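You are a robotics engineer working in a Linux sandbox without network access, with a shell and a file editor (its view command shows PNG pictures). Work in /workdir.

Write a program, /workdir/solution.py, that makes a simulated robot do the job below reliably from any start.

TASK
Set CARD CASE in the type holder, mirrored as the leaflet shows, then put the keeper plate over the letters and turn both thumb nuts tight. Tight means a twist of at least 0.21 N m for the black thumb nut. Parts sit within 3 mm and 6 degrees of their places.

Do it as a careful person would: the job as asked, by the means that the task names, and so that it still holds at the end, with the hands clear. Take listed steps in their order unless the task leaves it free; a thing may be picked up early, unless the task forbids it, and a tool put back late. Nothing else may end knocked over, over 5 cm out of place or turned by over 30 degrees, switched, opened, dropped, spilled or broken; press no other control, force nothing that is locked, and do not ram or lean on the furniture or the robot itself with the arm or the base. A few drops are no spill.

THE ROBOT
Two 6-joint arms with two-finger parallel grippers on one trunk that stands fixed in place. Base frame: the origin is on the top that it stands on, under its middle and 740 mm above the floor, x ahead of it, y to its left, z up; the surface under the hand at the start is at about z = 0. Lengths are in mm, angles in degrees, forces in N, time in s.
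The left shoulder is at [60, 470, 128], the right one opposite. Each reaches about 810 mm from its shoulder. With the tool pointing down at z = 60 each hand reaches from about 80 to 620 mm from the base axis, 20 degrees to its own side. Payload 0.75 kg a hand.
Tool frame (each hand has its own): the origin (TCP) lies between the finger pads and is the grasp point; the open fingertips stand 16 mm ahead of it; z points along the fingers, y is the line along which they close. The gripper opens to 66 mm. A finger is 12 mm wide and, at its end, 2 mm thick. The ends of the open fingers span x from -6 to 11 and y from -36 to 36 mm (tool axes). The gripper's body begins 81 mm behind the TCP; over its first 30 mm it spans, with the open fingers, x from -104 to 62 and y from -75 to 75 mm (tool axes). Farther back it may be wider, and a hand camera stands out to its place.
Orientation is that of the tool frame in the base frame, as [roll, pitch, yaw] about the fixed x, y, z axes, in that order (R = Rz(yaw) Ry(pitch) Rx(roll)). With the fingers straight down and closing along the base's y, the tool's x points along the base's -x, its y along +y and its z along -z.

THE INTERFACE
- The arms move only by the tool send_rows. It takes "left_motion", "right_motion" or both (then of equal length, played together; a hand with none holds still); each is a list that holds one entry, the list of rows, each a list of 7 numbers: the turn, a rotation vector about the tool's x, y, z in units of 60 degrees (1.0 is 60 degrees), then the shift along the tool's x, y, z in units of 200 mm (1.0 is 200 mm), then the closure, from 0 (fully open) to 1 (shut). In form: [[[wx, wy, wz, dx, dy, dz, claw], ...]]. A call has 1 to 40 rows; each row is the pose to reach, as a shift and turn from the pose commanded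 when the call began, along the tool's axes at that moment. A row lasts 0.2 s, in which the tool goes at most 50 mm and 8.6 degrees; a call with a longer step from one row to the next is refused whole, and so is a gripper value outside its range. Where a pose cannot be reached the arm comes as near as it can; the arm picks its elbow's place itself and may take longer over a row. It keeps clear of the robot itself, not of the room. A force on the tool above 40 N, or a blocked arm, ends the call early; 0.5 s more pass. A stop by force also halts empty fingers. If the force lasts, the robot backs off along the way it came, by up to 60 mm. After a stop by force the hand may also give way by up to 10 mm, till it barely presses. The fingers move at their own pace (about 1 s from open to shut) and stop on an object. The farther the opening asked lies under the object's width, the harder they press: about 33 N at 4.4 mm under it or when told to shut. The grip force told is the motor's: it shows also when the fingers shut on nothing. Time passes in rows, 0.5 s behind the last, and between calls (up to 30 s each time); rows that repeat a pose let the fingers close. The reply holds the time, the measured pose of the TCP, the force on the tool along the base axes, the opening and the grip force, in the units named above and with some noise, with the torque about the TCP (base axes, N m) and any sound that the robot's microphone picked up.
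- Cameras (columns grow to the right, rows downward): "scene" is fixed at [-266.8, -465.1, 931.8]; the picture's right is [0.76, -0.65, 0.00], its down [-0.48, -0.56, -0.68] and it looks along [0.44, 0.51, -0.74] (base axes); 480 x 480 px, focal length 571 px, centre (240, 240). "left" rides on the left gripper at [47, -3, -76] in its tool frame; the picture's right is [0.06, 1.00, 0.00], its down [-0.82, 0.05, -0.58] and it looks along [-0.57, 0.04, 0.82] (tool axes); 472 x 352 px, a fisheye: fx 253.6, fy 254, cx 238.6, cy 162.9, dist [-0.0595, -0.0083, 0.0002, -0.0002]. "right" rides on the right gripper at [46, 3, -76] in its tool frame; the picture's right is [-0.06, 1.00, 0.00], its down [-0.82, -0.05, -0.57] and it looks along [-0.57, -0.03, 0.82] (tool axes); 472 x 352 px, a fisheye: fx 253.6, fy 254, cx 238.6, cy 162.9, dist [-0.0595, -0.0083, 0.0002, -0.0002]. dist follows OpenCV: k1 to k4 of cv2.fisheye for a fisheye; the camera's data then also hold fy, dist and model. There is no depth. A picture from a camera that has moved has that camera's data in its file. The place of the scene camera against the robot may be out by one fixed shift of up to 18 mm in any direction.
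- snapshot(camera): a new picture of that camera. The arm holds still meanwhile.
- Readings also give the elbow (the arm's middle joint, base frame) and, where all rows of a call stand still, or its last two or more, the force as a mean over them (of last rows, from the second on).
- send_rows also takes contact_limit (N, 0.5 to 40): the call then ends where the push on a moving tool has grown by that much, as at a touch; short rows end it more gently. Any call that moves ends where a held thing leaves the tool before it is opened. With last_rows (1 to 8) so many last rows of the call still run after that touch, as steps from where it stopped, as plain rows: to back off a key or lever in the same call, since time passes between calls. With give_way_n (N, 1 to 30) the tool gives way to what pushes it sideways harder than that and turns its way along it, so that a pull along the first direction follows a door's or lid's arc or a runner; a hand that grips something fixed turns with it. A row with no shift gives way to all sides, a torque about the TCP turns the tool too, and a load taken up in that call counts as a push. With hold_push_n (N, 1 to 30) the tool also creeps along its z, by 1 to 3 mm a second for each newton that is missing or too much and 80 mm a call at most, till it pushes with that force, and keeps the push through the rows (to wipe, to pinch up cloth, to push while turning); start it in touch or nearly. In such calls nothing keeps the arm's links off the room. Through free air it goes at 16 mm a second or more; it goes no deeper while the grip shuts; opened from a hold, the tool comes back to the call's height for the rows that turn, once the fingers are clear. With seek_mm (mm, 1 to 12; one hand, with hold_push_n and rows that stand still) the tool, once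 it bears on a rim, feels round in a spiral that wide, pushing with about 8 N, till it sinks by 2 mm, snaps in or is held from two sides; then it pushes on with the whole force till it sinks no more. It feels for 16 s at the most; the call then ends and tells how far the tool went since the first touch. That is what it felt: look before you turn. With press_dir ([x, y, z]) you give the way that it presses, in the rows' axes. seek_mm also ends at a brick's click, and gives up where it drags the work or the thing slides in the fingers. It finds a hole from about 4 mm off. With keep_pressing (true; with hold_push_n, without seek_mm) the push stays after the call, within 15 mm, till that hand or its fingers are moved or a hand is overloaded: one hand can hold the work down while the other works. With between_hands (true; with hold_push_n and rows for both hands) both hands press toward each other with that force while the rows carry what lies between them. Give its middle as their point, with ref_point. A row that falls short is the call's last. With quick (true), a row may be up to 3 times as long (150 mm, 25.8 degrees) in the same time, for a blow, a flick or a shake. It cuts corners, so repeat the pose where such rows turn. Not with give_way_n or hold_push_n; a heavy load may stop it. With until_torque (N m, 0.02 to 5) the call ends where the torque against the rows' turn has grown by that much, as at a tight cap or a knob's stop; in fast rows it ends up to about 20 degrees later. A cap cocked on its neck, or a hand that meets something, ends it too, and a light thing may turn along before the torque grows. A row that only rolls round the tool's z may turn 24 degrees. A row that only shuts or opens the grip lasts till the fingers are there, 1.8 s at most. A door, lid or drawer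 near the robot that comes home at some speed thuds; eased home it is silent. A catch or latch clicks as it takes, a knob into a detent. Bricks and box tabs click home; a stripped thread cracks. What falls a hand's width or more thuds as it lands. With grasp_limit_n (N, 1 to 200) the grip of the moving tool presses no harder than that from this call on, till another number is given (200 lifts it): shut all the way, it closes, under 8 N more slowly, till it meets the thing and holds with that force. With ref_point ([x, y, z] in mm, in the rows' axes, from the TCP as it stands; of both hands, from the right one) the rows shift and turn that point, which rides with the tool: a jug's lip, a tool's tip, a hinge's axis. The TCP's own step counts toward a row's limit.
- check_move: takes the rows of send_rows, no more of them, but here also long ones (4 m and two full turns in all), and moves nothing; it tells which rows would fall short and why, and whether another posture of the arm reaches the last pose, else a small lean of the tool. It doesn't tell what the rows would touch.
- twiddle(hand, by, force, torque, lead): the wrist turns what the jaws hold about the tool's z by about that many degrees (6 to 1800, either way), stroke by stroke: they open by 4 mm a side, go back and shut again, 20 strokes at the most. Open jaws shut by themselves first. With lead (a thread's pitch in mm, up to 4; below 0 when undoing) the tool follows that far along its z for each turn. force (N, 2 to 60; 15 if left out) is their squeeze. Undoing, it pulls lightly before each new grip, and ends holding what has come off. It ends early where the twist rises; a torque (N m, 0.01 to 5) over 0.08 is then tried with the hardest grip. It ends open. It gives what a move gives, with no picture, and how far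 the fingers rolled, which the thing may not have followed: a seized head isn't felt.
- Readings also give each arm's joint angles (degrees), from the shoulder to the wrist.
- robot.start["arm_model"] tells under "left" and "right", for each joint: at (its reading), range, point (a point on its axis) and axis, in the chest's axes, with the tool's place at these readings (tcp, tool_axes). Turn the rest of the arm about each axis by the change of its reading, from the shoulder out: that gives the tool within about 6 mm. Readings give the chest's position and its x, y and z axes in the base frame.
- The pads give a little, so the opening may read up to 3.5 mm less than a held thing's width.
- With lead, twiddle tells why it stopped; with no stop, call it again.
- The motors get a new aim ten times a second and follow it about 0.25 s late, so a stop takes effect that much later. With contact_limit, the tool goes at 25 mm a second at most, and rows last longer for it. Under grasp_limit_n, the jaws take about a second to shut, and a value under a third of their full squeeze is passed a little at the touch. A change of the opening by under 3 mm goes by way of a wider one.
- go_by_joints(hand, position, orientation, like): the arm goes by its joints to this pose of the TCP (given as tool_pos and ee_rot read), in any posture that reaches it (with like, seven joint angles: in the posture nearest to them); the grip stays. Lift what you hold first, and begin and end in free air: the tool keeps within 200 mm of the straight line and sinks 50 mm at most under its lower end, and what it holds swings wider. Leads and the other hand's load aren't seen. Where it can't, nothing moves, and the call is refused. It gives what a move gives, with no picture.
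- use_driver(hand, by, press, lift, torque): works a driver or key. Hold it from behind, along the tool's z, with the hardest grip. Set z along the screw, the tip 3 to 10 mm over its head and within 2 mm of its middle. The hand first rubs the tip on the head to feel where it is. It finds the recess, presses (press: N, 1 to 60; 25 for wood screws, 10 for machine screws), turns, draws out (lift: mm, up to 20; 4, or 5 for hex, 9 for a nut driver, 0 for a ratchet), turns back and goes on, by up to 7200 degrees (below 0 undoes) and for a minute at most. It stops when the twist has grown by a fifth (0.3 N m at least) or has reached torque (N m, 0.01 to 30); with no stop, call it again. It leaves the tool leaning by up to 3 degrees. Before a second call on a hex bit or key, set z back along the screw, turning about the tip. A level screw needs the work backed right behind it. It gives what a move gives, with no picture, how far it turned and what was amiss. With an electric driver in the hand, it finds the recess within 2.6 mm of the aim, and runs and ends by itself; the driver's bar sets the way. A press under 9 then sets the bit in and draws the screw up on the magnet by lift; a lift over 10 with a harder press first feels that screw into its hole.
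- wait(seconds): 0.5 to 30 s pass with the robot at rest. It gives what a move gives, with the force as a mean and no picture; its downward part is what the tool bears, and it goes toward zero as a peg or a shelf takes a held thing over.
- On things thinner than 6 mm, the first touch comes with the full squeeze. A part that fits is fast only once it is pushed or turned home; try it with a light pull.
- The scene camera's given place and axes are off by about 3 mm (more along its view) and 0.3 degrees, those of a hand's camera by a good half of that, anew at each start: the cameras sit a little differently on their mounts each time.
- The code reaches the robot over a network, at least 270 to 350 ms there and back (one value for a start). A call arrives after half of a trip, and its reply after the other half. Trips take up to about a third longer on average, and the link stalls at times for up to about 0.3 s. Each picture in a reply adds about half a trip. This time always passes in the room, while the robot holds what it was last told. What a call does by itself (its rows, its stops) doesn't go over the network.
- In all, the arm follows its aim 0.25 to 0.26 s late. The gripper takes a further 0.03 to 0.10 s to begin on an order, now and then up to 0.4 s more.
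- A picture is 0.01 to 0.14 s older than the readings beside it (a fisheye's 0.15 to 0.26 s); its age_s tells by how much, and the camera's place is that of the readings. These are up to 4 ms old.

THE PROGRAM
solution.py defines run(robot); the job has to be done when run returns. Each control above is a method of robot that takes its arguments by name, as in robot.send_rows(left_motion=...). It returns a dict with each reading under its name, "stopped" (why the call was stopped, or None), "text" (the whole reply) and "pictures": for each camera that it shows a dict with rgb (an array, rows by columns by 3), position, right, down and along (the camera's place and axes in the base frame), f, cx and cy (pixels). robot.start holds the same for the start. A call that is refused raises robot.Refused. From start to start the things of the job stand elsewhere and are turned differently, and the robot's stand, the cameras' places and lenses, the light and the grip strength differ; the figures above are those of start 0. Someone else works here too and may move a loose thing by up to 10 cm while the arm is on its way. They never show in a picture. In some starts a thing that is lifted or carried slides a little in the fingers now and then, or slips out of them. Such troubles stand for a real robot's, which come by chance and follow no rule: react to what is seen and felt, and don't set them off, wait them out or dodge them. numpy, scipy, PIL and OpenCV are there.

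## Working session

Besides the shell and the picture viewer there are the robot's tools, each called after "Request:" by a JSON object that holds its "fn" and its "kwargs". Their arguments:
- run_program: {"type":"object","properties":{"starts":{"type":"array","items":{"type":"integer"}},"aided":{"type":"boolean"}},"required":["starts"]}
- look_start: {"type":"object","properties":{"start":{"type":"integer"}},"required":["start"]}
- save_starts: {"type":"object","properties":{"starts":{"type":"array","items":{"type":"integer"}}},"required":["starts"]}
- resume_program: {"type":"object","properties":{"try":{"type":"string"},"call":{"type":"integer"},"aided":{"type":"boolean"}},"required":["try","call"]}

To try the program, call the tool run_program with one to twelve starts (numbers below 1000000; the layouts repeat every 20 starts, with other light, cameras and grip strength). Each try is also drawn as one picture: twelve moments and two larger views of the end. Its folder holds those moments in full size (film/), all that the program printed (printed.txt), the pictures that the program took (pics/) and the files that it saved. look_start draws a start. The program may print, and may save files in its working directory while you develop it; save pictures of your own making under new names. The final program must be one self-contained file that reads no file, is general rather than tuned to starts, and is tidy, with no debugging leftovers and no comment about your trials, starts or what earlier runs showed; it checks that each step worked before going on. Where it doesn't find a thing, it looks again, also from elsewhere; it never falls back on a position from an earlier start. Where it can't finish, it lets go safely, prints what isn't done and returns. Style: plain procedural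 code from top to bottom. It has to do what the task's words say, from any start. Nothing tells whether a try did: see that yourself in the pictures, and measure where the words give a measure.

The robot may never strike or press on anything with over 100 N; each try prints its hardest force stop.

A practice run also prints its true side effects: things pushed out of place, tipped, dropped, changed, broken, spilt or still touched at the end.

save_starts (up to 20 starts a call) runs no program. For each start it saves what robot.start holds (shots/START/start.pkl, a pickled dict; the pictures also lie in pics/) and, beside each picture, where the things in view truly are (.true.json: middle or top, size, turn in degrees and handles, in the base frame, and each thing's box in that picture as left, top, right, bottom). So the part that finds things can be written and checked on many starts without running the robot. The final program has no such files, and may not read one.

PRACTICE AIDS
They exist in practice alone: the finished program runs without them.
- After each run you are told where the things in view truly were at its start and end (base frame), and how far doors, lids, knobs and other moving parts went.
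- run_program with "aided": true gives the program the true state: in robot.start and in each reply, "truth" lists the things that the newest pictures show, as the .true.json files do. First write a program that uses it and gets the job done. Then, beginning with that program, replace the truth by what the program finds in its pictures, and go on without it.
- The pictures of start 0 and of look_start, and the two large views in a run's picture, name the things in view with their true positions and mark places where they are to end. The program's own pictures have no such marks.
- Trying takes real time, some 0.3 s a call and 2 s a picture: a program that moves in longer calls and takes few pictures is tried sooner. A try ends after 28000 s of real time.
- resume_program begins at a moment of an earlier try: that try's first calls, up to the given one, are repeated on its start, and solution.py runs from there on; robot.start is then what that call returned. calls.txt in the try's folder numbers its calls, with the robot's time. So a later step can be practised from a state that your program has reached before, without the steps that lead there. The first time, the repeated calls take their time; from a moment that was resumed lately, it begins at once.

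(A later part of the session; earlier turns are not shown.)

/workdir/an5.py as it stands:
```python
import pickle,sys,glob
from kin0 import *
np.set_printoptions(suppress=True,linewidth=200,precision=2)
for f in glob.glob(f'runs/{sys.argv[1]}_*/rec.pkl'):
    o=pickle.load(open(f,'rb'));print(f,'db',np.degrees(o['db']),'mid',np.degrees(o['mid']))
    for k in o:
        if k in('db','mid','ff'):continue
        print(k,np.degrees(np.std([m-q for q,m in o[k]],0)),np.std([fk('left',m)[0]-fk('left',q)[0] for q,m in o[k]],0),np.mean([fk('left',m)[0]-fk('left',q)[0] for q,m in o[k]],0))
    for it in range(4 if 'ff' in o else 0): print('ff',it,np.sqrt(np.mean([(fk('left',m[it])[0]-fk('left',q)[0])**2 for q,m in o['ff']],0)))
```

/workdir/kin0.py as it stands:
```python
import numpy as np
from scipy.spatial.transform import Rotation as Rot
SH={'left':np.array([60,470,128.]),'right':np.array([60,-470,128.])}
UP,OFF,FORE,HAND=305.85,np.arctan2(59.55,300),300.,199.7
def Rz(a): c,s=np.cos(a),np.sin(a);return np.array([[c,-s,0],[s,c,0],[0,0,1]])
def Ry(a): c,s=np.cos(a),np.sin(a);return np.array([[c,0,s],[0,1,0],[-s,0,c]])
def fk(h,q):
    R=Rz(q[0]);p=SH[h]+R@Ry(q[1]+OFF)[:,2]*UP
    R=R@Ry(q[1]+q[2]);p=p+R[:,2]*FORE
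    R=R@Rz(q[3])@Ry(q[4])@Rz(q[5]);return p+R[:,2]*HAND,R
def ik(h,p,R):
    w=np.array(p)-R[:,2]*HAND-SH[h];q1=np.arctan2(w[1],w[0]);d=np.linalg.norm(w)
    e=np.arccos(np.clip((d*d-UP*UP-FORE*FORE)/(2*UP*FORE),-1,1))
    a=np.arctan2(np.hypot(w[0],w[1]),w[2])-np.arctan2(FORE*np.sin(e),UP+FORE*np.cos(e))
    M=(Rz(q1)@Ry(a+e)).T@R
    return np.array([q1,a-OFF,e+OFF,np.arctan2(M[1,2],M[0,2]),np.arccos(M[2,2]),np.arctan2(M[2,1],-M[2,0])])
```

View /workdir/v/a.png

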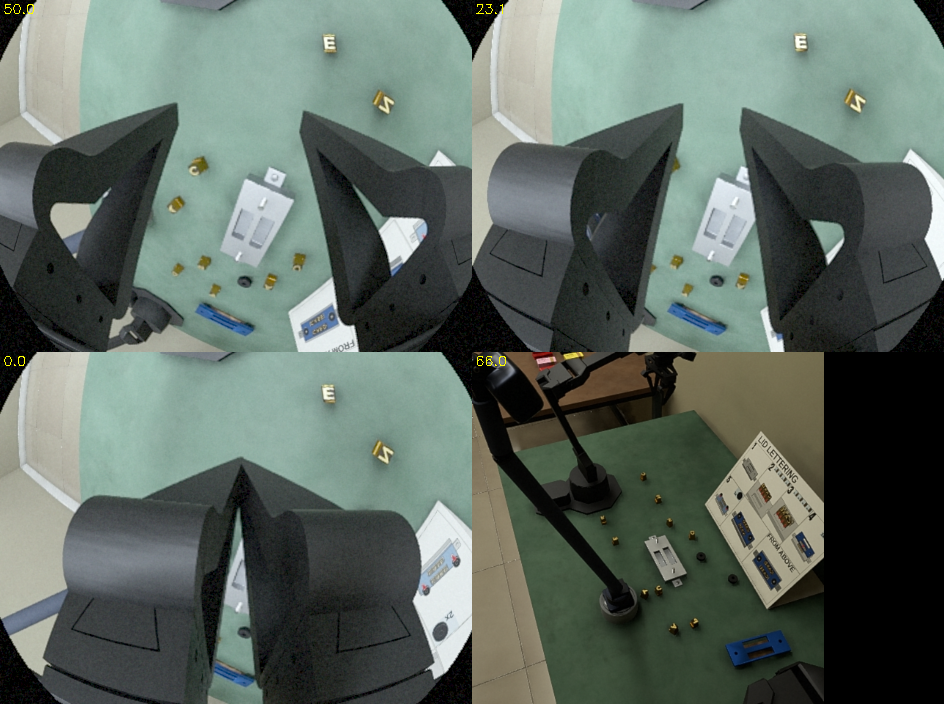

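```bash
cd /workdir && python3 an5.py 009 | grep db; python3 an5.py 008 | grep db; mkdir -p src && cat > src/a_head.py <<'EOF'
"""Sets CARD CASE in the type holder, lays the keeper plate on and tightens both thumb nuts.

Lengths are in mm and angles in degrees. A pose is a 4 x 4 matrix. The origin of each thing lies
in the middle of its underside. The joint readings are offset against the true arm, so each arm is
first calibrated on the holder; "read" poses are those that the robot tells, all others are true.
"""
import cv2
import numpy as np
from numpy.linalg import inv, norm
from scipy import ndimage
from scipy.optimize import least_squares
from scipy.spatial.transform import Rotation

# The arm.
SHOULDER = np.array([60.0, 470.0, 0.0])
ELBOW_SET, UPPER_ARM, FOREARM, HAND = 59.55, 300.0, 300.0, 199.7
JOINT_LOW = np.array([-150, -75, 26, -85, 14, -163])
JOINT_HIGH = np.array([150, 66, 168, 85, 121, 163])
SAG = np.array([0.0, -0.5, -0.3, 0.0, -0.2, 0.0])
FRICTION = np.array([0.25, 0.6, 0.35, 0.22, 0.22, 0.22])
WIDEST = 66.0
FINGERTIP = np.array([3.6, 0.0, 16.3])
HULL = np.array([(x, y, z) for x, ys, zs in ((-104, (-35, 35), (-85, -135)),
                                             (-45, (-75, 0, 75), (-81, -112)),
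                                             (10, (-75, 75), (-81, -112)),
                                             (62, (-22, 22), (-72, -112)),
                                             (-45, (-35, 35), (-160, -200)),
                                             (45, (-35, 35), (-160, -200)))
                 for y in ys for z in zs], float)

# The holder: x across its slots and away from the robot, y along them.
HOLDER_HALF, HOLDER_TOP = (34.0, 78.0), 18.0
SLOT_X, SLOT_HALF_LENGTH, SLOT_HALF_WIDTH, SLOT_FLOOR = (15.0, -15.0), (32.65, 30.45), 10.0, 7.0
STUD_Y, STUD_TOP = 60.0, 38.0
WORDS = ("CARD", "CASE")

# The letter blocks: x along the row, y toward the head of the (mirrored) letter.
FOOT_HALF, FOOT_TOP, BODY_HALF, BODY_TOP, FACE_TOP = 9.5, 11.0, 7.5, 25.0, 26.5
WIDTH = {"C": 15.6, "A": 17.3, "R": 14.9, "D": 16.4, "S": 13.6, "E": 13.2, "N": 17.1, "P": 13.7}
GLYPH = {
    "C": [[(-6.7, 5.2), (-3.6, 6.4), (-1.0, 6.5), (4.2, 4.7), (6.6, 0), (4.2, -4.7), (-1.0, -6.5),
           (-3.6, -6.4), (-6.7, -5.2), (-6.7, -2.4), (-2.2, -4.2), (1.6, -3.0), (3.3, 0), (1.6, 3.0),
           (-2.2, 4.2), (-6.7, 2.4)]],
    "A": [[(-1.1, 6.5), (1.1, 6.5), (7.5, -6.5), (4.2, -6.5), (2.5, -2.9), (-2.5, -2.9), (-4.2, -6.5),
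           (-7.5, -6.5)], [(0, 2.4), (1.4, -0.6), (-1.4, -0.6)]],
    "R": [[(6.3, 6.5), (6.3, -6.5), (3.1, -6.5), (3.1, -1.1), (1.1, -1.9), (-2.3, -6.5), (-6.3, -6.5),
           (-1.3, -0.4), (-2.6, 0.8), (-3.2, 2.5), (-1.8, 5.5), (1.6, 6.5)],
          [(3.1, 4.0), (3.1, 1.1), (0.7, 1.4), (0.1, 2.6), (0.8, 3.7)]],
    "D": [[(7.1, 6.5), (7.1, -6.5), (0.5, -6.5), (-4.7, -4.5), (-7.1, 0), (-4.7, 4.5), (0.5, 6.5)],
          [(3.9, 4.0), (3.9, -4.0), (0.9, -4.0), (-2.4, -2.7), (-3.7, 0), (-2.4, 2.7), (0.9, 4.0)]],
    "S": [[(-5.1, 5.4), (-1.9, 6.5), (0.9, 6.5), (4.2, 5.4), (5.6, 2.9), (4.5, 1.4), (-1.9, -2.9),
           (-1.2, -3.9), (0.9, -4.1), (5.4, -2.1), (5.4, -5.4), (2.4, -6.5), (-0.8, -6.5), (-4.2, -5.4),
           (-5.6, -3.0), (-4.5, -1.3), (2.0, 3.2), (1.2, 4.0), (-1.1, 4.1), (-5.1, 2.2)]],
    "E": [[(5.2, 6.5), (5.2, -6.5), (-5.2, -6.5), (-5.2, -4.0), (2.0, -4.0), (2.0, -1.2), (-3.8, -1.2),
           (-3.8, 1.3), (2.0, 1.3), (2.0, 4.0), (-5.2, 4.0), (-5.2, 6.5)]],
    "N": [[(-7.4, 6.5), (-4.1, 6.5), (-4.1, -2.3), (4.4, 6.5), (7.4, 6.5), (7.4, -6.5), (4.1, -6.5),
           (4.1, 2.3), (-4.4, -6.5), (-7.4, -6.5)]],
    "P": [[(5.5, 6.5), (5.5, -6.5), (2.2, -6.5), (2.2, -1.0), (0, -1.0), (-4.0, 0.3), (-5.6, 2.8),
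           (-4.0, 5.3), (0, 6.5)], [(2.2, 4.1), (2.2, 1.5), (-1.0, 1.7), (-2.1, 2.8), (-1.0, 3.9)]],
}

# The keeper plate (axes as the holder's) and the thumb nuts.
PLATE_HALF, PLATE_THICK, REST_TOP = (28.0, 76.0), 8.0, 14.0
NUT_RADIUS, NUT_TOP = 14.0, 15.0

# The leaflet: x from its front foot toward its back.
LEAFLET_HALF_WIDTH, LEAFLET_DEPTH, LEAFLET_TOP, LEAFLET_LEAN = 210.0, 195.0, 265.0, 0.5


class Setback(Exception):
    """A step did not work out."""


# ---------------------------------------------------------------------------------------------
# Geometry

def shift(x=0.0, y=0.0, z=0.0):
    pose = np.eye(4)
    pose[:3, 3] = x, y, z
    return pose


def turn(axis, angle):
    i, j = {"x": (1, 2), "y": (2, 0), "z": (0, 1)}[axis]
    pose = np.eye(4)
    pose[i, i] = pose[j, j] = np.cos(np.radians(angle))
    pose[j, i] = np.sin(np.radians(angle))
    pose[i, j] = -pose[j, i]
    return pose


def from_six(six):
    pose = shift(*six[:3])
    pose[:3, :3] = cv2.Rodrigues(np.radians(six[3:6]))[0]
    return pose


def to_six(pose):
    return np.r_[pose[:3, 3], Rotation.from_matrix(pose[:3, :3]).as_rotvec(degrees=True)]


def apply(pose, points):
    return np.asarray(points, float) @ pose[:3, :3].T + pose[:3, 3]


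def heading(vector):
    return np.degrees(np.arctan2(vector[1], vector[0]))


def wrap(angle):
    return (angle + 180) % 360 - 180


def apart(a, b):
    """Level distance between two poses."""
    return norm(a[:2, 3] - b[:2, 3])


def angle_between(a, b):
    return np.degrees(np.arccos(np.clip((np.sum(a[:3, :3] * b[:3, :3]) - 1) / 2, -1, 1)))


def level(pose, z):
    return shift(pose[0, 3], pose[1, 3], z) @ turn("z", heading(pose[:, 0]))


def downward(yaw, tilt=0.0):
    """Fingers down, the camera on the side of yaw. A tilt over 0 raises the camera."""
    return turn("z", yaw) @ turn("x", 180) @ turn("y", tilt)


def links(arm, q):
    """Poses of the elbow and of the tool."""
    elbow = shift(*arm["shoulder"]) @ turn("z", q[0]) @ turn("y", q[1]) @ shift(ELBOW_SET, 0, UPPER_ARM)
    wrist = elbow @ turn("y", q[2]) @ shift(z=FOREARM)
    return elbow, wrist @ turn("z", q[3]) @ turn("y", q[4]) @ turn("z", q[5]) @ shift(z=HAND)


def forward(arm, q):
    return links(arm, q)[1]


def joints(arm, pose):
    wrist = pose[:3, 3] - HAND * pose[:3, 2] - arm["shoulder"]
    upper, skew = np.hypot(UPPER_ARM, ELBOW_SET), heading((UPPER_ARM, ELBOW_SET))
    bend = np.arccos(np.clip((wrist @ wrist - upper ** 2 - FOREARM ** 2) / (2 * upper * FOREARM), -1, 1))
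    lift = heading((wrist[2], norm(wrist[:2])))
    lift -= heading((upper + FOREARM * np.cos(bend), FOREARM * np.sin(bend)))
    rest = (turn("z", heading(wrist)) @ turn("y", lift + np.degrees(bend))).T @ pose
    return np.array([heading(wrist), lift - skew, np.degrees(bend) + skew, heading(rest[:, 2]),
                     heading((rest[2, 2], norm(rest[:2, 2]))), heading((-rest[2, 0], rest[2, 1]))])


def inward(arm, pose):
    """The direction from a place to the arm's shoulder."""
    return heading(arm["shoulder"] - pose[:3, 3])


def read_pose(reply, name):
    pose = shift(*reply[name + "_tool_pos"])
    pose[:3, :3] = Rotation.from_euler("xyz", reply[name + "_ee_rot"], degrees=True).as_matrix()
    return pose


def tool(arm):
    return forward(arm, arm["read"] + arm["offsets"])


EOF
cat > src/b_move.py <<'EOF'
# ---------------------------------------------------------------------------------------------
# Moving

def make_arm(robot, name, side):
    pose = read_pose(robot.start, name)
    mount = inv(pose) @ told_camera(robot.start["pictures"][name])
    arm = {"robot": robot, "name": name, "side": side, "offsets": np.zeros(6), "opening": WIDEST,
           "shoulder": SHOULDER * (1, side, 1) + np.round(robot.start["chest position"]),
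           "told_mount": mount, "finger_mount": mount, "mount": mount,
           "lead": np.c_[SAG, FRICTION], "lead_doubt": np.tile(np.diag([0.1, 0.02]), (6, 1, 1))}
    note(arm, robot.start)
    arm["aim"] = arm["read"] + SAG
    return arm


def note(arm, reply):
    arm["reply"] = reply
    arm["read"] = joints(arm, read_pose(reply, arm["name"]))
    arm["width"] = reply[arm["name"] + "_gripper_width"]


def rows_for(arm, aims):
    back = inv(forward(arm, arm["aim"]))
    steps = [(to_six(back @ forward(arm, q)), opening) for q, opening in aims]
    rows = [np.r_[six[3:] / 60, six[:3] / 200, 1 - opening / WIDEST].tolist() for six, opening in steps]
    return {arm["name"] + "_motion": [rows]}


def learn_lead(arm, way, travel):
    """Kalman step for each joint's sag and friction, from where it came to rest."""
    for j in range(6):
        doubt = arm["lead_doubt"][j]
        doubt += np.diag([0.02 + 0.002 * travel, 0.01 + 0.0003 * travel]) ** 2
        if way[j]:
            slope = np.array([1.0, way[j]])
            gain = doubt @ slope / (slope @ doubt @ slope + 0.01)
            arm["lead"][j] += gain * np.clip(arm["aim"][j] - arm["read"][j] - slope @ arm["lead"][j], -1, 1)
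            arm["lead"][j, 1] = np.clip(arm["lead"][j, 1], 0.05, 2 * FRICTION[j])
            doubt -= np.outer(gain, slope @ doubt)


def follow(arm, path, opening=None, free=True, **options):
    """Takes the tool through the poses, aiming each joint ahead by its sag and friction.

    free tells that nothing is touched on the way. Returns whether the move ran to its end.
    """
    if opening is not None:
        arm["opening"] = opening
    begin, at, way, aims = tool(arm), arm["read"], np.zeros(6), [arm["aim"]]
    for pose in path:
        goal = joints(arm, pose) - arm["offsets"]
        moves = (abs(goal - at) > 0.1) | ((goal - at) * way > 0)
        way, at = np.where(moves, np.sign(goal - at), way), np.where(moves, goal, at)
        aim = at + arm["lead"][:, 0] + way * arm["lead"][:, 1]
        last, new = forward(arm, aims[-1]), forward(arm, aim)
        parts = 1 + int(max(norm(new[:3, 3] - last[:3, 3]) / 45, angle_between(last, new) / 8))
        aims += list(np.linspace(aims[-1], aim, parts + 1)[1:])
    aims, before = aims[1:] + aims[-1:], arm["read"]
    while aims:
        first = forward(arm, arm["aim"])
        fits = [angle_between(first, forward(arm, q)) < 165 for q in aims[:40]] + [False]
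        part, aims = aims[:fits.index(False)], aims[fits.index(False):]
        reply = arm["robot"].send_rows(**rows_for(arm, [(q, arm["opening"]) for q in part]), **options)
        note(arm, reply)
        arm["aim"] = part[-1]
        if reply["stopped"] or any("out of reach" in key for key in reply):
            arm["aim"] = arm["read"]
            return False
    if free:
        learn_lead(arm, way * (abs(arm["read"] - before) > 0.05), norm(tool(arm)[:3, 3] - begin[:3, 3]))
    return True


def line(arm, a, b, pace=30.0):
    """Poses on the straight way from a to b, eased at both ends; pace is in mm a row."""
    qa, qb = joints(arm, a), joints(arm, b)
    swing = max(abs(qb - qa).max(), angle_between(a, b))
    count = 1 + int(1.25 * max(norm(b[:3, 3] - a[:3, 3]) / pace, swing / 7))
    path = []
    for t in np.arange(1, count + 1) / count:
        t = 0.5 * t + 0.5 * t * t * (3 - 2 * t)
        path.append(forward(arm, qa + t * (qb - qa)))
        path[-1][:3, 3] = a[:3, 3] + t * (b[:3, 3] - a[:3, 3])
    return path


def lines(arm, poses, pace=30.0):
    return [pose for a, b in zip(poses, poses[1:]) for pose in line(arm, a, b, pace)]


def glide(arm, *poses, pace=10.0, **options):
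    if not follow(arm, lines(arm, [tool(arm), *poses], pace), **options):
        raise Setback(f"the {arm['name']} arm was stopped on its way")


def settle(arm, pose, within=1.0):
    for _ in range(4):
        if norm(tool(arm)[:3, 3] - pose[:3, 3]) < within and angle_between(tool(arm), pose) < 0.6:
            break
        glide(arm, pose)


def set_fingers(arm, opening, **options):
    rows = 3 + int(abs(opening - arm["width"]) / 10)
    follow(arm, [tool(arm)] * rows, opening, free=False, **options)


def reachable(arm, pose):
    q = joints(arm, pose) - arm["offsets"]
    return bool(np.all(q > JOINT_LOW) and np.all(q < JOINT_HIGH))


def room(world, arm, pose):
    """How far hand and forearm stay from the leaflet, the mast and the arm's own foot."""
    if not reachable(arm, pose):
        return -100.0
    hand = np.vstack([apply(pose, HULL), apply(pose, [(0, 38, 16), (0, -38, 16)])])
    forearm = np.linspace(links(arm, joints(arm, pose))[0][:3, 3], apply(pose, (0, 0, -HAND)), 6)
    points = np.vstack([hand, forearm])
    radius = np.r_[np.zeros(len(hand)), np.full(6, 45.0)]
    x, y, z = apply(inv(world["leaflet"]), points).T
    leaflet = np.max([(LEAFLET_LEAN * z - x) * 0.9, x - LEAFLET_DEPTH, abs(y) - LEAFLET_HALF_WIDTH,
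                      z - LEAFLET_TOP], axis=0)
    mast = norm(points[:, :2], axis=1) - 22
    foot = np.maximum(norm(hand[:, :2] - arm["shoulder"][:2], axis=1) - 55, hand[:, 2] - 170)
    return min((leaflet - radius).min(), (mast - radius).min(), foot.min(), hand[:-2, 2].min() - 35)


def route(world, arm, goal):
    """A clear way through the air: straight if that can be, else by way of points in between."""
    start = tool(arm)
    need = min(30.0, room(world, arm, start) - 3, room(world, arm, goal) - 3)
    ways, dice = [[start, goal]], np.random.default_rng(0)
    for k in range(160):
        between = []
        for t in ((0.5,), (0.0, 1.0))[k % 2]:
            spot = start[:3, 3] + t * (goal[:3, 3] - start[:3, 3])
            spot = shift(*spot + np.r_[dice.normal(0, 30 + k / 2, 2), dice.uniform(0, 40 + k)])
            roll = (1 - t) * joints(arm, start)[5] + t * joints(arm, goal)[5]
            between.append(spot @ downward(inward(arm, spot) - roll * dice.uniform(0.5, 1)))
        ways.append([start, *between, goal])
    ways.sort(key=lambda way: sum(norm(a[:3, 3] - b[:3, 3]) + 30 for a, b in zip(way, way[1:])))
    for way in ways:
        if all(room(world, arm, pose) >= need for pose in way[1:-1]):
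            path = lines(arm, way)
            if all(room(world, arm, pose) >= need for pose in path):
                return path
    return None


def allowed(arm, path):
    """Whether the robot, which keeps clear of itself, would go this way."""
    every = -(-len(path) // 40)
    aims = [(joints(arm, pose) - arm["offsets"] + arm["lead"][:, 0], arm["opening"])
            for pose in path[::-every][::-1]]
    try:
        return not any("fall short" in key for key in arm["robot"].check_move(**rows_for(arm, aims)))
    except arm["robot"].Refused:
        return False


def travel(world, arm, goal, then=(), opening=None):
    """Goes to the goal if it, and the poses to be taken next, are clear. Returns whether it did."""
    if min(room(world, arm, pose) for pose in (goal, *then)) < 10:
        return False
    for other in world["arms"]:
        if other is not arm and not other.get("parked", True):
            park(world, other)
    path = route(world, arm, goal)
    if opening is not None:
        arm["opening"] = opening
    if path is None or not allowed(arm, path + list(then)):
        return False
    arm["parked"] = False
    if not follow(arm, path):
        raise Setback(f"the {arm['name']} arm was stopped on its way")
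    return True


def park(world, arm):
    spot = shift(*arm["shoulder"][:2] + (230, arm["side"] * 60), 200)
    path = route(world, arm, spot @ downward(inward(arm, spot)))
    if path is None or not follow(arm, path):
        raise Setback(f"the {arm['name']} arm can't get out of the way")
    arm["parked"] = True


EOF
cat > src/c_see.py <<'EOF'
# ---------------------------------------------------------------------------------------------
# Seeing

def told_camera(picture):
    pose = shift(*picture["position"])
    pose[:3, :3] = Rotation.from_matrix(np.c_[picture["right"], picture["down"], picture["along"]]).as_matrix()
    return pose


def camera(view):
    arm = view["arm"]
    return forward(arm, view["read"] + arm["offsets"]) @ arm["mount"]


def project(view, points):
    """Pixels of points that are given in the camera's axes."""
    off_axis = norm(points[..., :2], axis=-1) + 1e-9
    angle = np.minimum(np.arctan2(off_axis, points[..., 2]), 1.6)
    scale = angle * np.polyval([*view["dist"][::-1], 1], angle ** 2) / off_axis
    return points[..., :2] * scale[..., None] * (view["f"], view["fy"]) + (view["cx"], view["cy"])


def sample(layer, pixels):
    return cv2.remap(layer.astype(np.float32), pixels.astype(np.float32), None, cv2.INTER_LINEAR)


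def clear_part(view):
    """Mask of what is neither finger nor the rim of the lens."""
    height, width = view["rgb"].shape[:2]
    mask = cv2.circle(np.zeros((height, width), np.uint8), (int(view["cx"]), int(view["cy"])), 222, 1, -1)
    for side in (1, -1):
        corners = np.array([(-36, 9.6, -80), (-19.4, 5, -34), (-1.3, 0, 16.3), (8.6, 0, 16.3),
                            (8.6, 2, 16.3), (17.5, 19.6, -22)])
        corners = (corners + (0, view["width"] / 2, 0)) * (1, side, 1)
        pixels = project(view, apply(inv(view["arm"]["mount"]), corners))
        edge = width * (side > 0)
        outline = np.vstack([pixels, (edge, pixels[-1, 1] - 15), (edge, height)]).astype(np.int32)
        cv2.fillPoly(mask, [outline], 0)
        cv2.polylines(mask, [outline], True, 0, 5)
    mask[-12:] = 0
    return mask > 0


def classify(view):
    """Adds masks for the materials; colours are judged against the green of the table."""
    soft = cv2.GaussianBlur(view["rgb"].astype(np.float32), (0, 0), 0.7) + 4
    red, blue = np.log(soft[..., 0] / soft[..., 1]), np.log(soft[..., 2] / soft[..., 1])
    clear = clear_part(view)
    green = clear & (red + blue < -0.2) & (red < -0.08) & (red > -0.8) & (abs(blue + 0.25) < 0.35)
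    if green.sum() < 200:
        green = clear
    red, blue = red - np.median(red[green]), blue - np.median(blue[green])
    light = soft.max(axis=-1) / np.median(soft[..., 1][green])
    view["clear"] = clear
    view["light"] = view["rgb"].mean(axis=-1) * 100 / np.median(soft[..., 1][green])
    view["table"] = clear & (abs(red) < 0.12) & (abs(blue) < 0.1)
    view["grey"] = clear & (red > 0.17) & (blue > 0.04) & (blue < 0.45) & (light > 0.7)
    view["brass"] = clear & (red > 0.18) & (red - blue > 0.42) & (light > 0.18)
    view["blue"] = clear & (blue > 0.45) & (blue - red > 0.55) & (light > 0.25)
    view["black"] = clear & (light < 0.7) & (red + blue > 0.28) & ~view["brass"] & ~view["blue"]
    return view


def look(arm):
    view = dict(arm["robot"].snapshot(camera=arm["name"])["pictures"][arm["name"]])
    view.update(arm=arm, width=arm["width"], read=joints(arm, told_camera(view) @ inv(arm["told_mount"])))
    return classify(view)


def plan_view(view, layer, plane, half, step):
    """The layer as it lies on the xy plane of a pose: columns along x, rows along y."""
    ticks = np.arange(-round(half / step), round(half / step) + 1) * step
    x, y = np.meshgrid(ticks, ticks)
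    return sample(layer, project(view, apply(inv(camera(view)) @ plane, np.dstack([x, y, 0 * x]))))


def stencil(polygons, half, step):
    """A picture of filled polygons, laid out as in plan_view."""
    size = 2 * np.round(np.array(half) / step).astype(int) + 1
    fine = np.zeros(size[::-1] * 8, np.uint8)
    cv2.fillPoly(fine, [np.round(np.array(p) * 8 / step + size * 4 - 0.5).astype(np.int32) for p in polygons], 1)
    return cv2.resize(fine.astype(np.float32), tuple(size.tolist()), interpolation=cv2.INTER_AREA)


def box(half_x, half_y, x=0.0):
    return [(x - half_x, half_y), (x + half_x, half_y), (x + half_x, -half_y), (x - half_x, -half_y)]


def ring(radius, y=0.0):
    return [(radius * np.sin(a), y + radius * np.cos(a)) for a in np.arange(32) * np.pi / 16]


def match(plan, step, pattern, angles, method=cv2.TM_CCORR):
    """Score and pose (in the plan's axes) of the best fit of a pattern."""
    best, middle = (-np.inf, None), (len(plan) - 1) / 2
    for angle in angles:
        turned = cv2.warpAffine(plan, cv2.getRotationMatrix2D((middle, middle), float(angle), 1), plan.shape)
        _, score, _, corner = cv2.minMaxLoc(cv2.matchTemplate(turned, pattern, method))
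        if score > best[0]:
            spot = (np.array(corner) + (np.array(pattern.shape[::-1]) - 1) / 2 - middle) * step
            best = score, turn("z", angle) @ shift(*spot)
    return best


def outline(polygons, z, gap):
    """Edge points (place, outward direction) of a level shape; later polygons are its holes."""
    edges = []
    for k, polygon in enumerate(polygons):
        corners = np.array(polygon, float)
        for a, b in zip(corners, np.roll(corners, -1, axis=0)):
            along = (b - a) / norm(b - a)
            outward = np.array([-along[1], along[0]]) * (-1 if k else 1)
            count = max(1, round(norm(b - a) / gap))
            edges += [(*a + (b - a) * (i + 0.5) / count, z, *along, 0, *outward, 0) for i in range(count)]
    return np.array(edges)


def find_edges(view, seen, edges, layer, inside, reach):
    """For each edge point: the nearby pixel where the layer falls off outward, its normal, and if found."""
    pixels = project(view, apply(seen, edges[:, :3]))
    along = project(view, apply(seen, edges[:, :3] + 0.1 * edges[:, 3:6])) - pixels
    outward = project(view, apply(seen, edges[:, :3] + 0.1 * edges[:, 6:])) - pixels
    normals = along[:, ::-1] * (1, -1) / norm(along, axis=1)[:, None]
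    normals *= np.sign(np.sum(normals * outward, axis=1))[:, None]
    steps = np.arange(-round(2 * reach) - 4, round(2 * reach) + 5) / 2
    probes = pixels[:, None] + steps[:, None] * normals[:, None]
    fall = -2 * ndimage.gaussian_filter1d(sample(layer, probes), 1.3, axis=1, order=1)
    peaks = (fall > np.roll(fall, 1, 1)) & (fall >= np.roll(fall, -1, 1)) & (abs(steps) <= reach)
    if inside is not None:
        peaks &= sample(inside, probes - 2 * normals[:, None]) > 0.5
        peaks &= sample(view["clear"], probes + normals[:, None]) > 0.5
    scores = np.where(peaks, fall * np.exp(-0.5 * (steps / reach) ** 2), 0)
    each, best = np.arange(len(edges)), np.clip(scores.argmax(axis=1), 1, len(steps) - 2)
    before, peak, after = fall[each, best - 1], fall[each, best], fall[each, best + 1]
    found = steps[best] + 0.25 * (after - before) / np.maximum(2 * peak - before - after, 1e-6)
    return pixels + found[:, None] * normals, normals, scores[each, best] > 3


def fit_edges(view, seen, parts, doubt, reaches):
    """Refines a pose in the camera's axes. parts are (edges, layer, inside mask).

    Returns the pose, its covariance and the share of the edge points that lie on an edge.
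    """
    six, doubt = np.zeros(6), np.array(doubt, float)
    points = np.vstack([part[0] for part in parts])[:, :3]
    for reach in reaches:
        finds = [find_edges(view, seen @ from_six(six), *part, reach) for part in parts]
        pixels, normals, found = (np.concatenate(column) for column in zip(*finds))
        misses = np.array([np.sum((project(view, apply(seen @ from_six(six + nudge), points)) - pixels) * normals, 1)
                           for nudge in np.vstack([np.zeros(6), np.diag(doubt) / 1000])])[:, found]
        miss, slope, step = misses[0], 1000 * (misses[1:] - misses[0]), np.zeros(6)
        for _ in range(6):
            weight = 1 / (1 + ((miss + step @ slope) / (reach / 5)) ** 2) / (reach / 3) ** 2
            grip = (slope * weight) @ slope.T + np.eye(6)
            step = -np.linalg.solve(grip, (slope * weight) @ miss + six / doubt)
        six = six + step * doubt
    share = np.sum(abs(miss + step @ slope) < 0.8) / len(points)
    return seen @ from_six(six), inv(grip) * np.outer(doubt, doubt), share


EOF
cat > src/d_cal.py <<'EOF'
# ---------------------------------------------------------------------------------------------
# Getting to know the arms and the table

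def fit_fingers(view):
    """Finds how the camera truly sits on the hand, from the edges of the fingers."""
    arm, edges = view["arm"], []
    for a, b, into, count in (((-1.29, -0.07, 16.3), (-19.39, 4.96, -34), (1, 1, 0), 20),
                              ((-1.29, -0.07, 16.3), (8.59, -0.07, 16.3), (0, 1, 0), 5),
                              ((8.59, 1.84, 16.3), (16.54, 19.59, -24), (-1, 0, -0.3), 20)):
        for point in np.linspace(a, b, count + 2)[1:-1] + (0, view["width"] / 2, 0):
            edge = np.r_[point, np.subtract(b, a) / 50, into]
            edges += [edge, edge * np.tile((1, -1, 1), 3)]
    seen, _, share = fit_edges(view, inv(arm["told_mount"]), [(np.array(edges), view["light"], None)],
                               (3, 3, 3, 0.01, 0.01, 0.01), (14, 10, 6, 4, 3, 2))
    return share, inv(seen)


def survey(arm):
    """Pictures of the arm's half of the table, from above everything that stands on it."""
    raised = tool(arm)
    raised[2, 3] = max(raised[2, 3], LEAFLET_TOP + 60)
    glide(arm, raised, pace=30)
    views = []
    for bearing, radius, tilt in ((85, 330, 10), (62, 380, 10), (45, 280, 10), (70, 170, 10), (15, 170, 10)):
        spot = shift(*arm["shoulder"][:2], LEAFLET_TOP + 50) @ turn("z", -arm["side"] * bearing)
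        glide(arm, spot @ shift(radius) @ downward(180, tilt), pace=30)
        views.append(look(arm))
    fits = sorted((fit_fingers(view) for view in views), key=lambda fit: -fit[0])[:3]
    arm["mount"] = arm["finger_mount"] = fits[0][1]
    arm["mount"][:3, 3] = np.median([mount[:3, 3] for _, mount in fits], axis=0)
    spot = shift(*arm["shoulder"][:2] + (230, arm["side"] * 60), 200)
    glide(arm, spot @ downward(inward(arm, spot)), pace=30)
    return [classify(view) for view in views]


HOLDER_EDGES = outline([box(*HOLDER_HALF)] + [box(SLOT_HALF_WIDTH, half, x)
                                               for half, x in zip(SLOT_HALF_LENGTH, SLOT_X)], HOLDER_TOP, 2.5)


def fit_holder(view, guess, search):
    """Looks for the holder within search mm of the guess; notes it in the view if it is found."""
    doubt, reaches = (2, 2, 2, 1, 1, 1), (6, 4, 3, 2, 2)
    if search:
        plane = guess @ shift(z=HOLDER_TOP)
        plan = plan_view(view, 1.0 * view["grey"] - view["table"], plane, search + 100, 2.0)
        pattern = 2 * stencil([box(*HOLDER_HALF)], (54, 98), 2.0) - 1
        guess = guess @ match(plan, 2.0, pattern, range(-14, 15, 2))[1]
        doubt, reaches = (10, 10, 10, 4, 4, 4), (8, 6, 4, 3, 3, 2, 2)
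    seen, spread, share = fit_edges(view, inv(camera(view)) @ guess, [(HOLDER_EDGES, view["light"], view["grey"])],
                                    doubt, reaches)
    view["share"] = share
    if share > (0.45 if search else 0.25):
        slack = np.diag([0.003 * norm(seen[:3, 3])] * 3 + [0.15] * 3) ** 2
        view["holder"] = seen, inv(np.linalg.cholesky(spread + slack))
    return "holder" in view


def calibrate(world):
    """Joint offsets, camera mounts and the holder's place that agree best with all its sightings."""
    doubt = np.array([1.5, 0.7, 0.7, 4, 4, 4, 0.3, 0.3, 0.3, 0.2, 0.2, 0.2])

    def misfit(numbers):
        world["holder"] = shift(*numbers[:2]) @ turn("z", numbers[2])
        for arm, own in zip(world["arms"], numbers[3:].reshape(2, 12) * doubt):
            arm["offsets"], arm["mount"] = own[:6], from_six(own[6:]) @ arm["finger_mount"]
        errors = [view["holder"][1] @ to_six(inv(camera(view) @ view["holder"][0]) @ world["holder"])
                  for view in world["sightings"]]
        return np.concatenate([error / (1 + error @ error / 30) ** 0.25 for error in errors] + [numbers[3:]])

    world["numbers"] = least_squares(misfit, world["numbers"], method="lm", max_nfev=300).x
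    misfit(world["numbers"])


def find_holder(world, views):
    middle = shift(250, 0, 0)
    found = [view for view in views if fit_holder(view, middle, 250)]
    places = [camera(view) @ view["holder"][0] for view in found]
    if not found:
        raise Setback("the type holder is not to be seen")
    place = min(places, key=lambda a: sum(min(apart(a, b), 100) for b in places))
    world["sightings"] = [view for view, other in zip(found, places) if apart(place, other) < 110]
    world["numbers"] = np.r_[place[:2, 3], heading(place[:, 0]), np.zeros(24)]
    calibrate(world)


def aimed_at(arm, spot, yaw, tilt, distance, above=8.0):
    """The tool pose whose camera has the spot that far off and so many degrees above its middle."""
    pose = downward(yaw, tilt)
    return shift(*spot - apply(pose @ arm["mount"] @ turn("x", above), (0, 0, distance))) @ pose


def study_holder(world, arm):
    seen = 0
    for swing, tilt, distance in ((0, 0, 230), (0, -15, 180), (50, 10, 180), (90, 15, 190), (0, 20, 170),
                                  (-50, 10, 180), (-90, 15, 190)):
        yaw = inward(arm, world["holder"]) + swing
        if travel(world, arm, aimed_at(arm, apply(world["holder"], (0, 0, HOLDER_TOP)), yaw, tilt, distance)):
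            view = look(arm)
            if fit_holder(view, world["holder"], 50):
                world["sightings"].append(view)
                calibrate(world)
                seen += 1
    if seen < 2:
        raise Setback(f"the {arm['name']} hand can't make out the type holder")


TABLE, TABLE_HALF, TABLE_STEP = shift(300, 0, 0), 600, 2.0


def mosaic(views, name, z):
    """For each place on the table: in what share of the pictures that show it a material lies there."""
    plane = TABLE @ shift(z=z)
    layers = sum(plan_view(view, np.dstack([view[name], view["clear"]]), plane, TABLE_HALF, TABLE_STEP)
                 for view in views)
    return layers[..., 0] / np.maximum(layers[..., 1], 0.5)


def find_leaflet(views):
    bare = mosaic(views, "table", 0) > 0.1
    plan = np.where(bare, -1, mosaic(views, "grey", 0))[::2, ::2].astype(np.float32)
    pattern = 2 * stencil([box(30, LEAFLET_HALF_WIDTH, 30)], (50, LEAFLET_HALF_WIDTH + 30), 2 * TABLE_STEP) - 1
    return TABLE @ match(plan, 2 * TABLE_STEP, pattern, range(-24, 25, 2))[1]


def get_ready(robot, world):
    world["arms"] = [make_arm(robot, "left", 1), make_arm(robot, "right", -1)]
    views = world["views"] = []
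    for arm in world["arms"]:
        views += survey(arm)
    find_holder(world, views)
    for arm in world["arms"]:
        world["leaflet"] = find_leaflet(views)
        study_holder(world, arm)
    world["leaflet"] = find_leaflet(views)


EOF
cat > src/dbg.py <<'EOF'


# ---- development only ----
import pickle, time, traceback
np.set_printoptions(suppress=True, linewidth=200, precision=2)
LOG, TXT, W = [], [], {}
def say(*a):
    TXT.append(f"[{W.get('n',0)} p{len(LOG)} {W.get('clock',0):.0f}s] " + ' '.join(str(np.round(x,2)) if isinstance(x,(float,np.ndarray)) else str(x) for x in a))
class Spy:
    def __init__(s, r): s.r = r; s.start = r.start; s.Refused = r.Refused
    def __getattr__(s, k):
        def call(**kw):
            o = getattr(s.r, k)(**kw)
            W['n'] = W.get('n', 0) + 1; W['clock'] = o.get('clock', W.get('clock', 0))
            if 'truth' in o and k == 'snapshot': W['truth'] = o['truth']
            odd = [q for q in o if 'reach' in q or 'short' in q]
            if o.get('stopped') or odd: say(k, 'STOP', o.get('stopped'), [(q, str(o[q])[:160]) for q in odd])
            return o
        return call
_look = look
def look(arm):
    v = _look(arm)
    v['n'] = len(LOG)
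    LOG.append(dict({k: v[k] for k in ('rgb','position','right','down','along','f','fy','cx','cy','dist','width','read')},
                    arm={k: np.copy(arm[k]) if isinstance(arm[k], np.ndarray) else arm[k] for k in ('name','side','shoulder','offsets','mount','told_mount','finger_mount')},
                    truth=W.get('truth'), by=[f.name for f in traceback.extract_stack()[-5:-1]], holder_pose=W['world'].get('holder')))
    return v
def dump():
    w = W['world']
    for l in LOG: l['rgb'] = cv2.imencode('.png', l['rgb'])[1]
    arms = [{k: v for k, v in a.items() if k not in ('robot', 'reply')} for a in w.get('arms', [])]
    pickle.dump(dict(log=LOG, arms=arms, world={k: w[k] for k in w if k in ('holder','leaflet','numbers','things')}, extra=W.get('extra')), open('log.pkl', 'wb'))
    open('say.txt', 'w').write('\n'.join(TXT) + '\n')
EOF
cat > src/t1.py <<'EOF'
def run(robot):
    world = W['world'] = {}
    try:
        get_ready(Spy(robot), world)
        say('shares', np.array([v['share'] for v in world['views']]))
        for v in world['sightings']:
            say(v['n'], v['arm']['name'], v['share'], to_six(inv(world['holder']) @ camera(v) @ v['holder'][0]))
        say(world['numbers'][:3], to_six(world['leaflet']))
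        for a in world['arms']: say(a['offsets'], a['lead'].T)
    except Exception:
        say(traceback.format_exc()); print(TXT[-1][-300:])
    dump()
EOF
cat > build.sh <<'EOF'
#!/bin/bash
cd /workdir; cat src/[a-h]_*.py > core.py; if [ -n "$1" ]; then cat core.py src/dbg.py $(for t in "$@"; do echo src/$t.py; done) > solution.py; else cp core.py solution.py; fi; python3 -c "import solution"
EOF
chmod +x build.sh; ./build.sh t1; python3 -c "
from core import *
arm=dict(shoulder=np.array([60,470,128.]),side=1,offsets=np.zeros(6))
for bearing, radius, tilt in ((85, 330, 10), (62, 380, 10), (45, 280, 10), (70, 170, 10), (15, 170, 10)):
    spot = shift(*arm['shoulder'][:2], LEAFLET_TOP + 50) @ turn('z', -arm['side'] * bearing)
    p=spot @ shift(radius) @ downward(180, tilt);print(joints(arm,p).round(),p[:3,3].round(),room(dict(leaflet=shift(900)),arm,p), abs(forward(arm,joints(arm,p))-p).max())
"
```

```text
runs/009_start0/rec.pkl db [0.31 0.74 0.21 0.25 0.36 0.16] mid [-0.49  0.46  0.92  0.08  0.13 -0.65]
runs/009_start4/rec.pkl db [0.16 0.68 0.36 0.31 0.14 0.16] mid [-0.43  0.4   0.38  0.34  0.76 -0.38]
[-85.   4.  69.   0. 117.   0.] [ 89. 141. 315.] 44.11931668812791 2.842170943040401e-14
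[-62.  15.  54.   0. 121.   0.] [238. 134. 315.] -100.0 2.842170943040401e-14
[-45.  -6.  81.   0. 115.   0.] [258. 272. 315.] 224.81392330018838 5.684341886080802e-14
[-70. -27.  99.   0. 117.  -0.] [118. 310. 315.] 129.24307595180466 1.1368683772161603e-13
[-15. -27.  99.   0. 117.   0.] [224. 426. 315.] 129.24307595180466 5.684341886080802e-14
```

```bash
cd /workdir && python3 - <<'EOF'
import re
s=open('src/d_cal.py').read()
s=s.replace('''    raised = tool(arm)
    raised[2, 3] = max(raised[2, 3], LEAFLET_TOP + 60)
    glide(arm, raised, pace=30)
    views = []
    for bearing, radius, tilt in ((85, 330, 10), (62, 380, 10), (45, 280, 10), (70, 170, 10), (15, 170, 10)):
        spot = shift(*arm["shoulder"][:2], LEAFLET_TOP + 50) @ turn("z", -arm["side"] * bearing)
        glide(arm, spot @ shift(radius) @ downward(180, tilt), pace=30)
        views.append(look(arm))
''','''    views = []
    for bearing, radius in ((70, 170), (85, 330), (62, 360), (42, 280), (15, 170)):
        glide(arm, aloft(arm, bearing, radius), pace=30)
        views.append(look(arm))
    glide(arm, aloft(arm), pace=30)
''').replace('''    spot = shift(*arm["shoulder"][:2] + (230, arm["side"] * 60), 200)
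    glide(arm, spot @ downward(inward(arm, spot)), pace=30)
''','').replace('''    views = world["views"] = []
''','''    glide(world["arms"][1], aloft(world["arms"][1], 45, 200), aloft(world["arms"][1]), pace=30)
    views = world["views"] = []
''')
open('src/d_cal.py','w').write(s)
s=open('src/b_move.py').read()
s=s.replace('''def park(world, arm):
    spot = shift(*arm["shoulder"][:2] + (230, arm["side"] * 60), 200)
    path = route(world, arm, spot @ downward(inward(arm, spot)))
''','''def aloft(arm, bearing=-15.0, radius=200.0):
    """A pose above everything on the table; without a bearing, the one where the arm waits."""
    return (shift(*arm["shoulder"][:2], LEAFLET_TOP + 50) @ turn("z", -arm["side"] * bearing)
            @ shift(radius) @ downward(180, 10))


def park(world, arm):
    path = route(world, arm, aloft(arm))
''')
open('src/b_move.py','w').write(s)
EOF
./build.sh t1
```

```text
(no output)
```

Request:
{"fn": "run_program", "kwargs": {"starts": [0,7,11,3], "aided": true}}

```text
start 0: the program ran to its end; ended at 106 s after 52 calls; force stops 0; side effects: none; picture: runs/010_start0/film.png
truly, at the start (base frame, mm): brass letter c block middle [128.0, 160.0, 13.0], turned -141.0 degrees; brass letter a block middle [102.0, 69.0, 13.0], turned 142.0 degrees; brass letter r block middle [188.0, 445.0, 13.0], turned 13.0 degrees; brass letter d block middle [123.0, -121.0, 13.0], turned 70.0 degrees; brass letter c block middle [319.0, 71.0, 13.0], turned 107.0 degrees; brass letter a block middle [300.0, -9.0, 13.0], turned -175.0 degrees; brass letter s block middle [175.0, -43.0, 13.0], turned -72.0 degrees; brass letter e block middle [233.0, 368.0, 13.0], turned -156.0 degrees; blue keeper plate middle [268.0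, -257.0, 18.0], turned -4.0 degrees; black thumb nut middle [260.0, -46.0, 8.0], turned -177.0 degrees; black thumb nut middle [329.0, 252.0, 8.0], turned 96.0 degrees; brass letter n block middle [310.0, 335.0, 13.0], turned -94.0 degrees; plate rest middle [268.0, -257.0, 7.0], turned -95.0 degrees; leaflet middle [489.0, 102.0, 133.0], turned -94.0 degrees; brass letter p block middle [215.0, -125.0, 13.0], turned -85.0 degrees
truly, at the end (base frame, mm): brass letter c block middle [128.0, 160.0, 13.0], turned -141.0 degrees; brass letter a block middle [102.0, 69.0, 13.0], turned 142.0 degrees; brass letter r block middle [188.0, 445.0, 13.0], turned 13.0 degrees; brass letter d block middle [123.0, -121.0, 13.0], turned 70.0 degrees; brass letter c block middle [319.0, 71.0, 13.0], turned 107.0 degrees; brass letter a block middle [300.0, -9.0, 13.0], turned -175.0 degrees; brass letter s block middle [175.0, -43.0, 13.0], turned -72.0 degrees; brass letter e block middle [233.0, 368.0, 13.0], turned -156.0 degrees; blue keeper plate middle [268.0, -257.0, 18.0], turned -4.0 degrees; black thumb nut middle [260.0, -46.0, 8.0], turned -177.0 degrees; black thumb nut middle [329.0, 252.0, 8.0], turned 96.0 degrees; brass letter p block middle [215.0, -125.0, 13.0], turned -85.0 degrees; leaflet middle [489.0, 102.0, 133.0], turned -94.0 degrees; brass letter n block middle [310.0, 335.0, 13.0], turned -94.0 degrees; plate rest middle [268.0, -257.0, 7.0], turned -95.0 degrees

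start 7: the program ran to its end; ended at 124 s after 64 calls; force stops 0; side effects: none; picture: runs/010_start7/film.png
truly, at the start (base frame, mm): brass letter c block middle [183.0, 190.0, 13.0], turned 101.0 degrees; brass letter a block middle [279.0, 231.0, 13.0], turned 153.0 degrees; brass letter r block middle [162.0, 259.0, 13.0], turned 59.0 degrees; brass letter d block middle [117.0, 51.0, 13.0], turned 170.0 degrees; brass letter c block middle [275.0, -132.0, 13.0], turned -154.0 degrees; brass letter a block middle [170.0, -174.0, 13.0], turned 76.0 degrees; brass letter s block middle [75.0, 93.0, 13.0], turned 28.0 degrees; brass letter e block middle [234.0, 296.0, 13.0], turned -171.0 degrees; blue keeper plate middle [134.0, -296.0, 18.0], turned 33.0 degrees; black thumb nut middle [181.0, -101.0, 8.0], turned 112.0 degrees; black thumb nut middle [339.0, 82.0, 8.0], turned 145.0 degrees; leaflet middle [504.0, 62.0, 133.0], turned -95.0 degrees; brass letter n block middle [310.0, 285.0, 13.0], turned -94.0 degrees; brass letter p block middle [215.0, -175.0, 13.0], turned -85.0 degrees; plate rest middle [134.0, -296.0, 7.0], turned -58.0 degrees
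truly, at the end (base frame, mm): brass letter c block middle [183.0, 190.0, 13.0], turned 101.0 degrees; brass letter a block middle [279.0, 231.0, 13.0], turned 153.0 degrees; brass letter r block middle [162.0, 259.0, 13.0], turned 59.0 degrees; brass letter d block middle [117.0, 51.0, 13.0], turned 170.0 degrees; brass letter c block middle [275.0, -132.0, 13.0], turned -154.0 degrees; brass letter a block middle [170.0, -174.0, 13.0], turned 76.0 degrees; brass letter s block middle [75.0, 93.0, 13.0], turned 28.0 degrees; brass letter e block middle [234.0, 296.0, 13.0], turned -171.0 degrees; blue keeper plate middle [134.0, -296.0, 18.0], turned 33.0 degrees; black thumb nut middle [181.0, -101.0, 8.0], turned 112.0 degrees; black thumb nut middle [339.0, 82.0, 8.0], turned 145.0 degrees; brass letter p block middle [215.0, -175.0, 13.0], turned -85.0 degrees; brass letter n block middle [310.0, 285.0, 13.0], turned -94.0 degrees; leaflet middle [504.0, 62.0, 133.0], turned -95.0 degrees; plate rest middle [134.0, -296.0, 7.0], turned -58.0 degrees

start 11: the program ran to its end; ended at 119 s after 60 calls; force stops 0; side effects: none; picture: runs/010_start11/film.png
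truly, at the start (base frame, mm): brass letter c block middle [190.0, 10.0, 13.0], turned -155.0 degrees; brass letter a block middle [175.0, 199.0, 13.0], turned 67.0 degrees; brass letter r block middle [82.0, 134.0, 13.0], turned 155.0 degrees; brass letter d block middle [41.0, 110.0, 13.0], turned 42.0 degrees; brass letter c block middle [82.0, -151.0, 13.0], turned 111.0 degrees; brass letter a block middle [191.0, -143.0, 13.0], turned -150.0 degrees; brass letter s block middle [147.0, -121.0, 13.0], turned 173.0 degrees; brass letter e block middle [74.0, 52.0, 13.0], turned -48.0 degrees; blue keeper plate middle [134.0, -352.0, 18.0], turned -9.0 degrees; black thumb nut middle [185.0, 327.0, 8.0], turned -152.0 degrees; black thumb nut middle [164.0, -240.0, 8.0], turned 38.0 degrees; leaflet middle [408.0, -134.0, 133.0], turned -80.0 degrees; brass letter n block middle [210.0, 235.0, 13.0], turned -94.0 degrees; plate rest middle [134.0, -352.0, 7.0], turned -100.0 degrees; brass letter p block middle [115.0, -225.0, 13.0], turned -85.0 degrees
truly, at the end (base frame, mm): brass letter c block middle [190.0, 10.0, 13.0], turned -155.0 degrees; brass letter a block middle [175.0, 199.0, 13.0], turned 67.0 degrees; brass letter r block middle [82.0, 134.0, 13.0], turned 155.0 degrees; brass letter d block middle [41.0, 110.0, 13.0], turned 42.0 degrees; brass letter c block middle [82.0, -151.0, 13.0], turned 111.0 degrees; brass letter a block middle [191.0, -143.0, 13.0], turned -150.0 degrees; brass letter s block middle [147.0, -121.0, 13.0], turned 173.0 degrees; brass letter e block middle [74.0, 52.0, 13.0], turned -48.0 degrees; blue keeper plate middle [134.0, -352.0, 18.0], turned -9.0 degrees; black thumb nut middle [185.0, 327.0, 8.0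], turned -152.0 degrees; black thumb nut middle [164.0, -240.0, 8.0], turned 38.0 degrees; brass letter p block middle [115.0, -225.0, 13.0], turned -85.0 degrees; brass letter n block middle [210.0, 235.0, 13.0], turned -94.0 degrees; leaflet middle [408.0, -134.0, 133.0], turned -80.0 degrees; plate rest middle [134.0, -352.0, 7.0], turned -100.0 degrees

start 3: the program ran to its end; ended at 126 s after 61 calls; force stops 0; side effects: none; picture: runs/010_start3/film.png
truly, at the start (base frame, mm): brass letter c block middle [444.0, 260.0, 13.0], turned -84.0 degrees; brass letter a block middle [308.0, -103.0, 13.0], turned 90.0 degrees; brass letter r block middle [395.0, -67.0, 13.0], turned 152.0 degrees; brass letter d block middle [426.0, 50.0, 13.0], turned -171.0 degrees; brass letter c block middle [217.0, -241.0, 13.0], turned 67.0 degrees; brass letter a block middle [399.0, 125.0, 13.0], turned -97.0 degrees; brass letter s block middle [329.0, 370.0, 13.0], turned -102.0 degrees; brass letter e block middle [292.0, 285.0, 13.0], turned 27.0 degrees; blue keeper plate middle [446.0, -355.0, 18.0], turned -11.0 degrees; black thumb nut middle [509.0, 227.0, 8.0], turned 149.0 degrees; black thumb nut middle [115.0, -268.0, 8.0], turned -51.0 degrees; brass letter n block middle [410.0, 235.0, 13.0], turned -94.0 degrees; brass letter p block middle [315.0, -225.0, 13.0], turned -85.0 degrees; plate rest middle [446.0, -355.0, 7.0], turned -102.0 degrees; leaflet middle [651.0, 17.0, 133.0], turned -90.0 degrees
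truly, at the end (base frame, mm): brass letter c block middle [444.0, 260.0, 13.0], turned -84.0 degrees; brass letter a block middle [308.0, -103.0, 13.0], turned 90.0 degrees; brass letter r block middle [395.0, -67.0, 13.0], turned 152.0 degrees; brass letter d block middle [426.0, 50.0, 13.0], turned -171.0 degrees; brass letter c block middle [217.0, -241.0, 13.0], turned 67.0 degrees; brass letter a block middle [399.0, 125.0, 13.0], turned -97.0 degrees; brass letter e block middle [292.0, 285.0, 13.0], turned 27.0 degrees; blue keeper plate middle [446.0, -355.0, 18.0], turned -11.0 degrees; black thumb nut middle [509.0, 227.0, 8.0], turned 149.0 degrees; black thumb nut middle [115.0, -268.0, 8.0], turned -51.0 degrees; brass letter p block middle [315.0, -225.0, 13.0], turned -85.0 degrees; brass letter n block middle [410.0, 235.0, 13.0], turned -94.0 degrees; leaflet middle [651.0, 17.0, 133.0], turned -90.0 degrees; plate rest middle [446.0, -355.0, 7.0], turned -102.0 degrees
```

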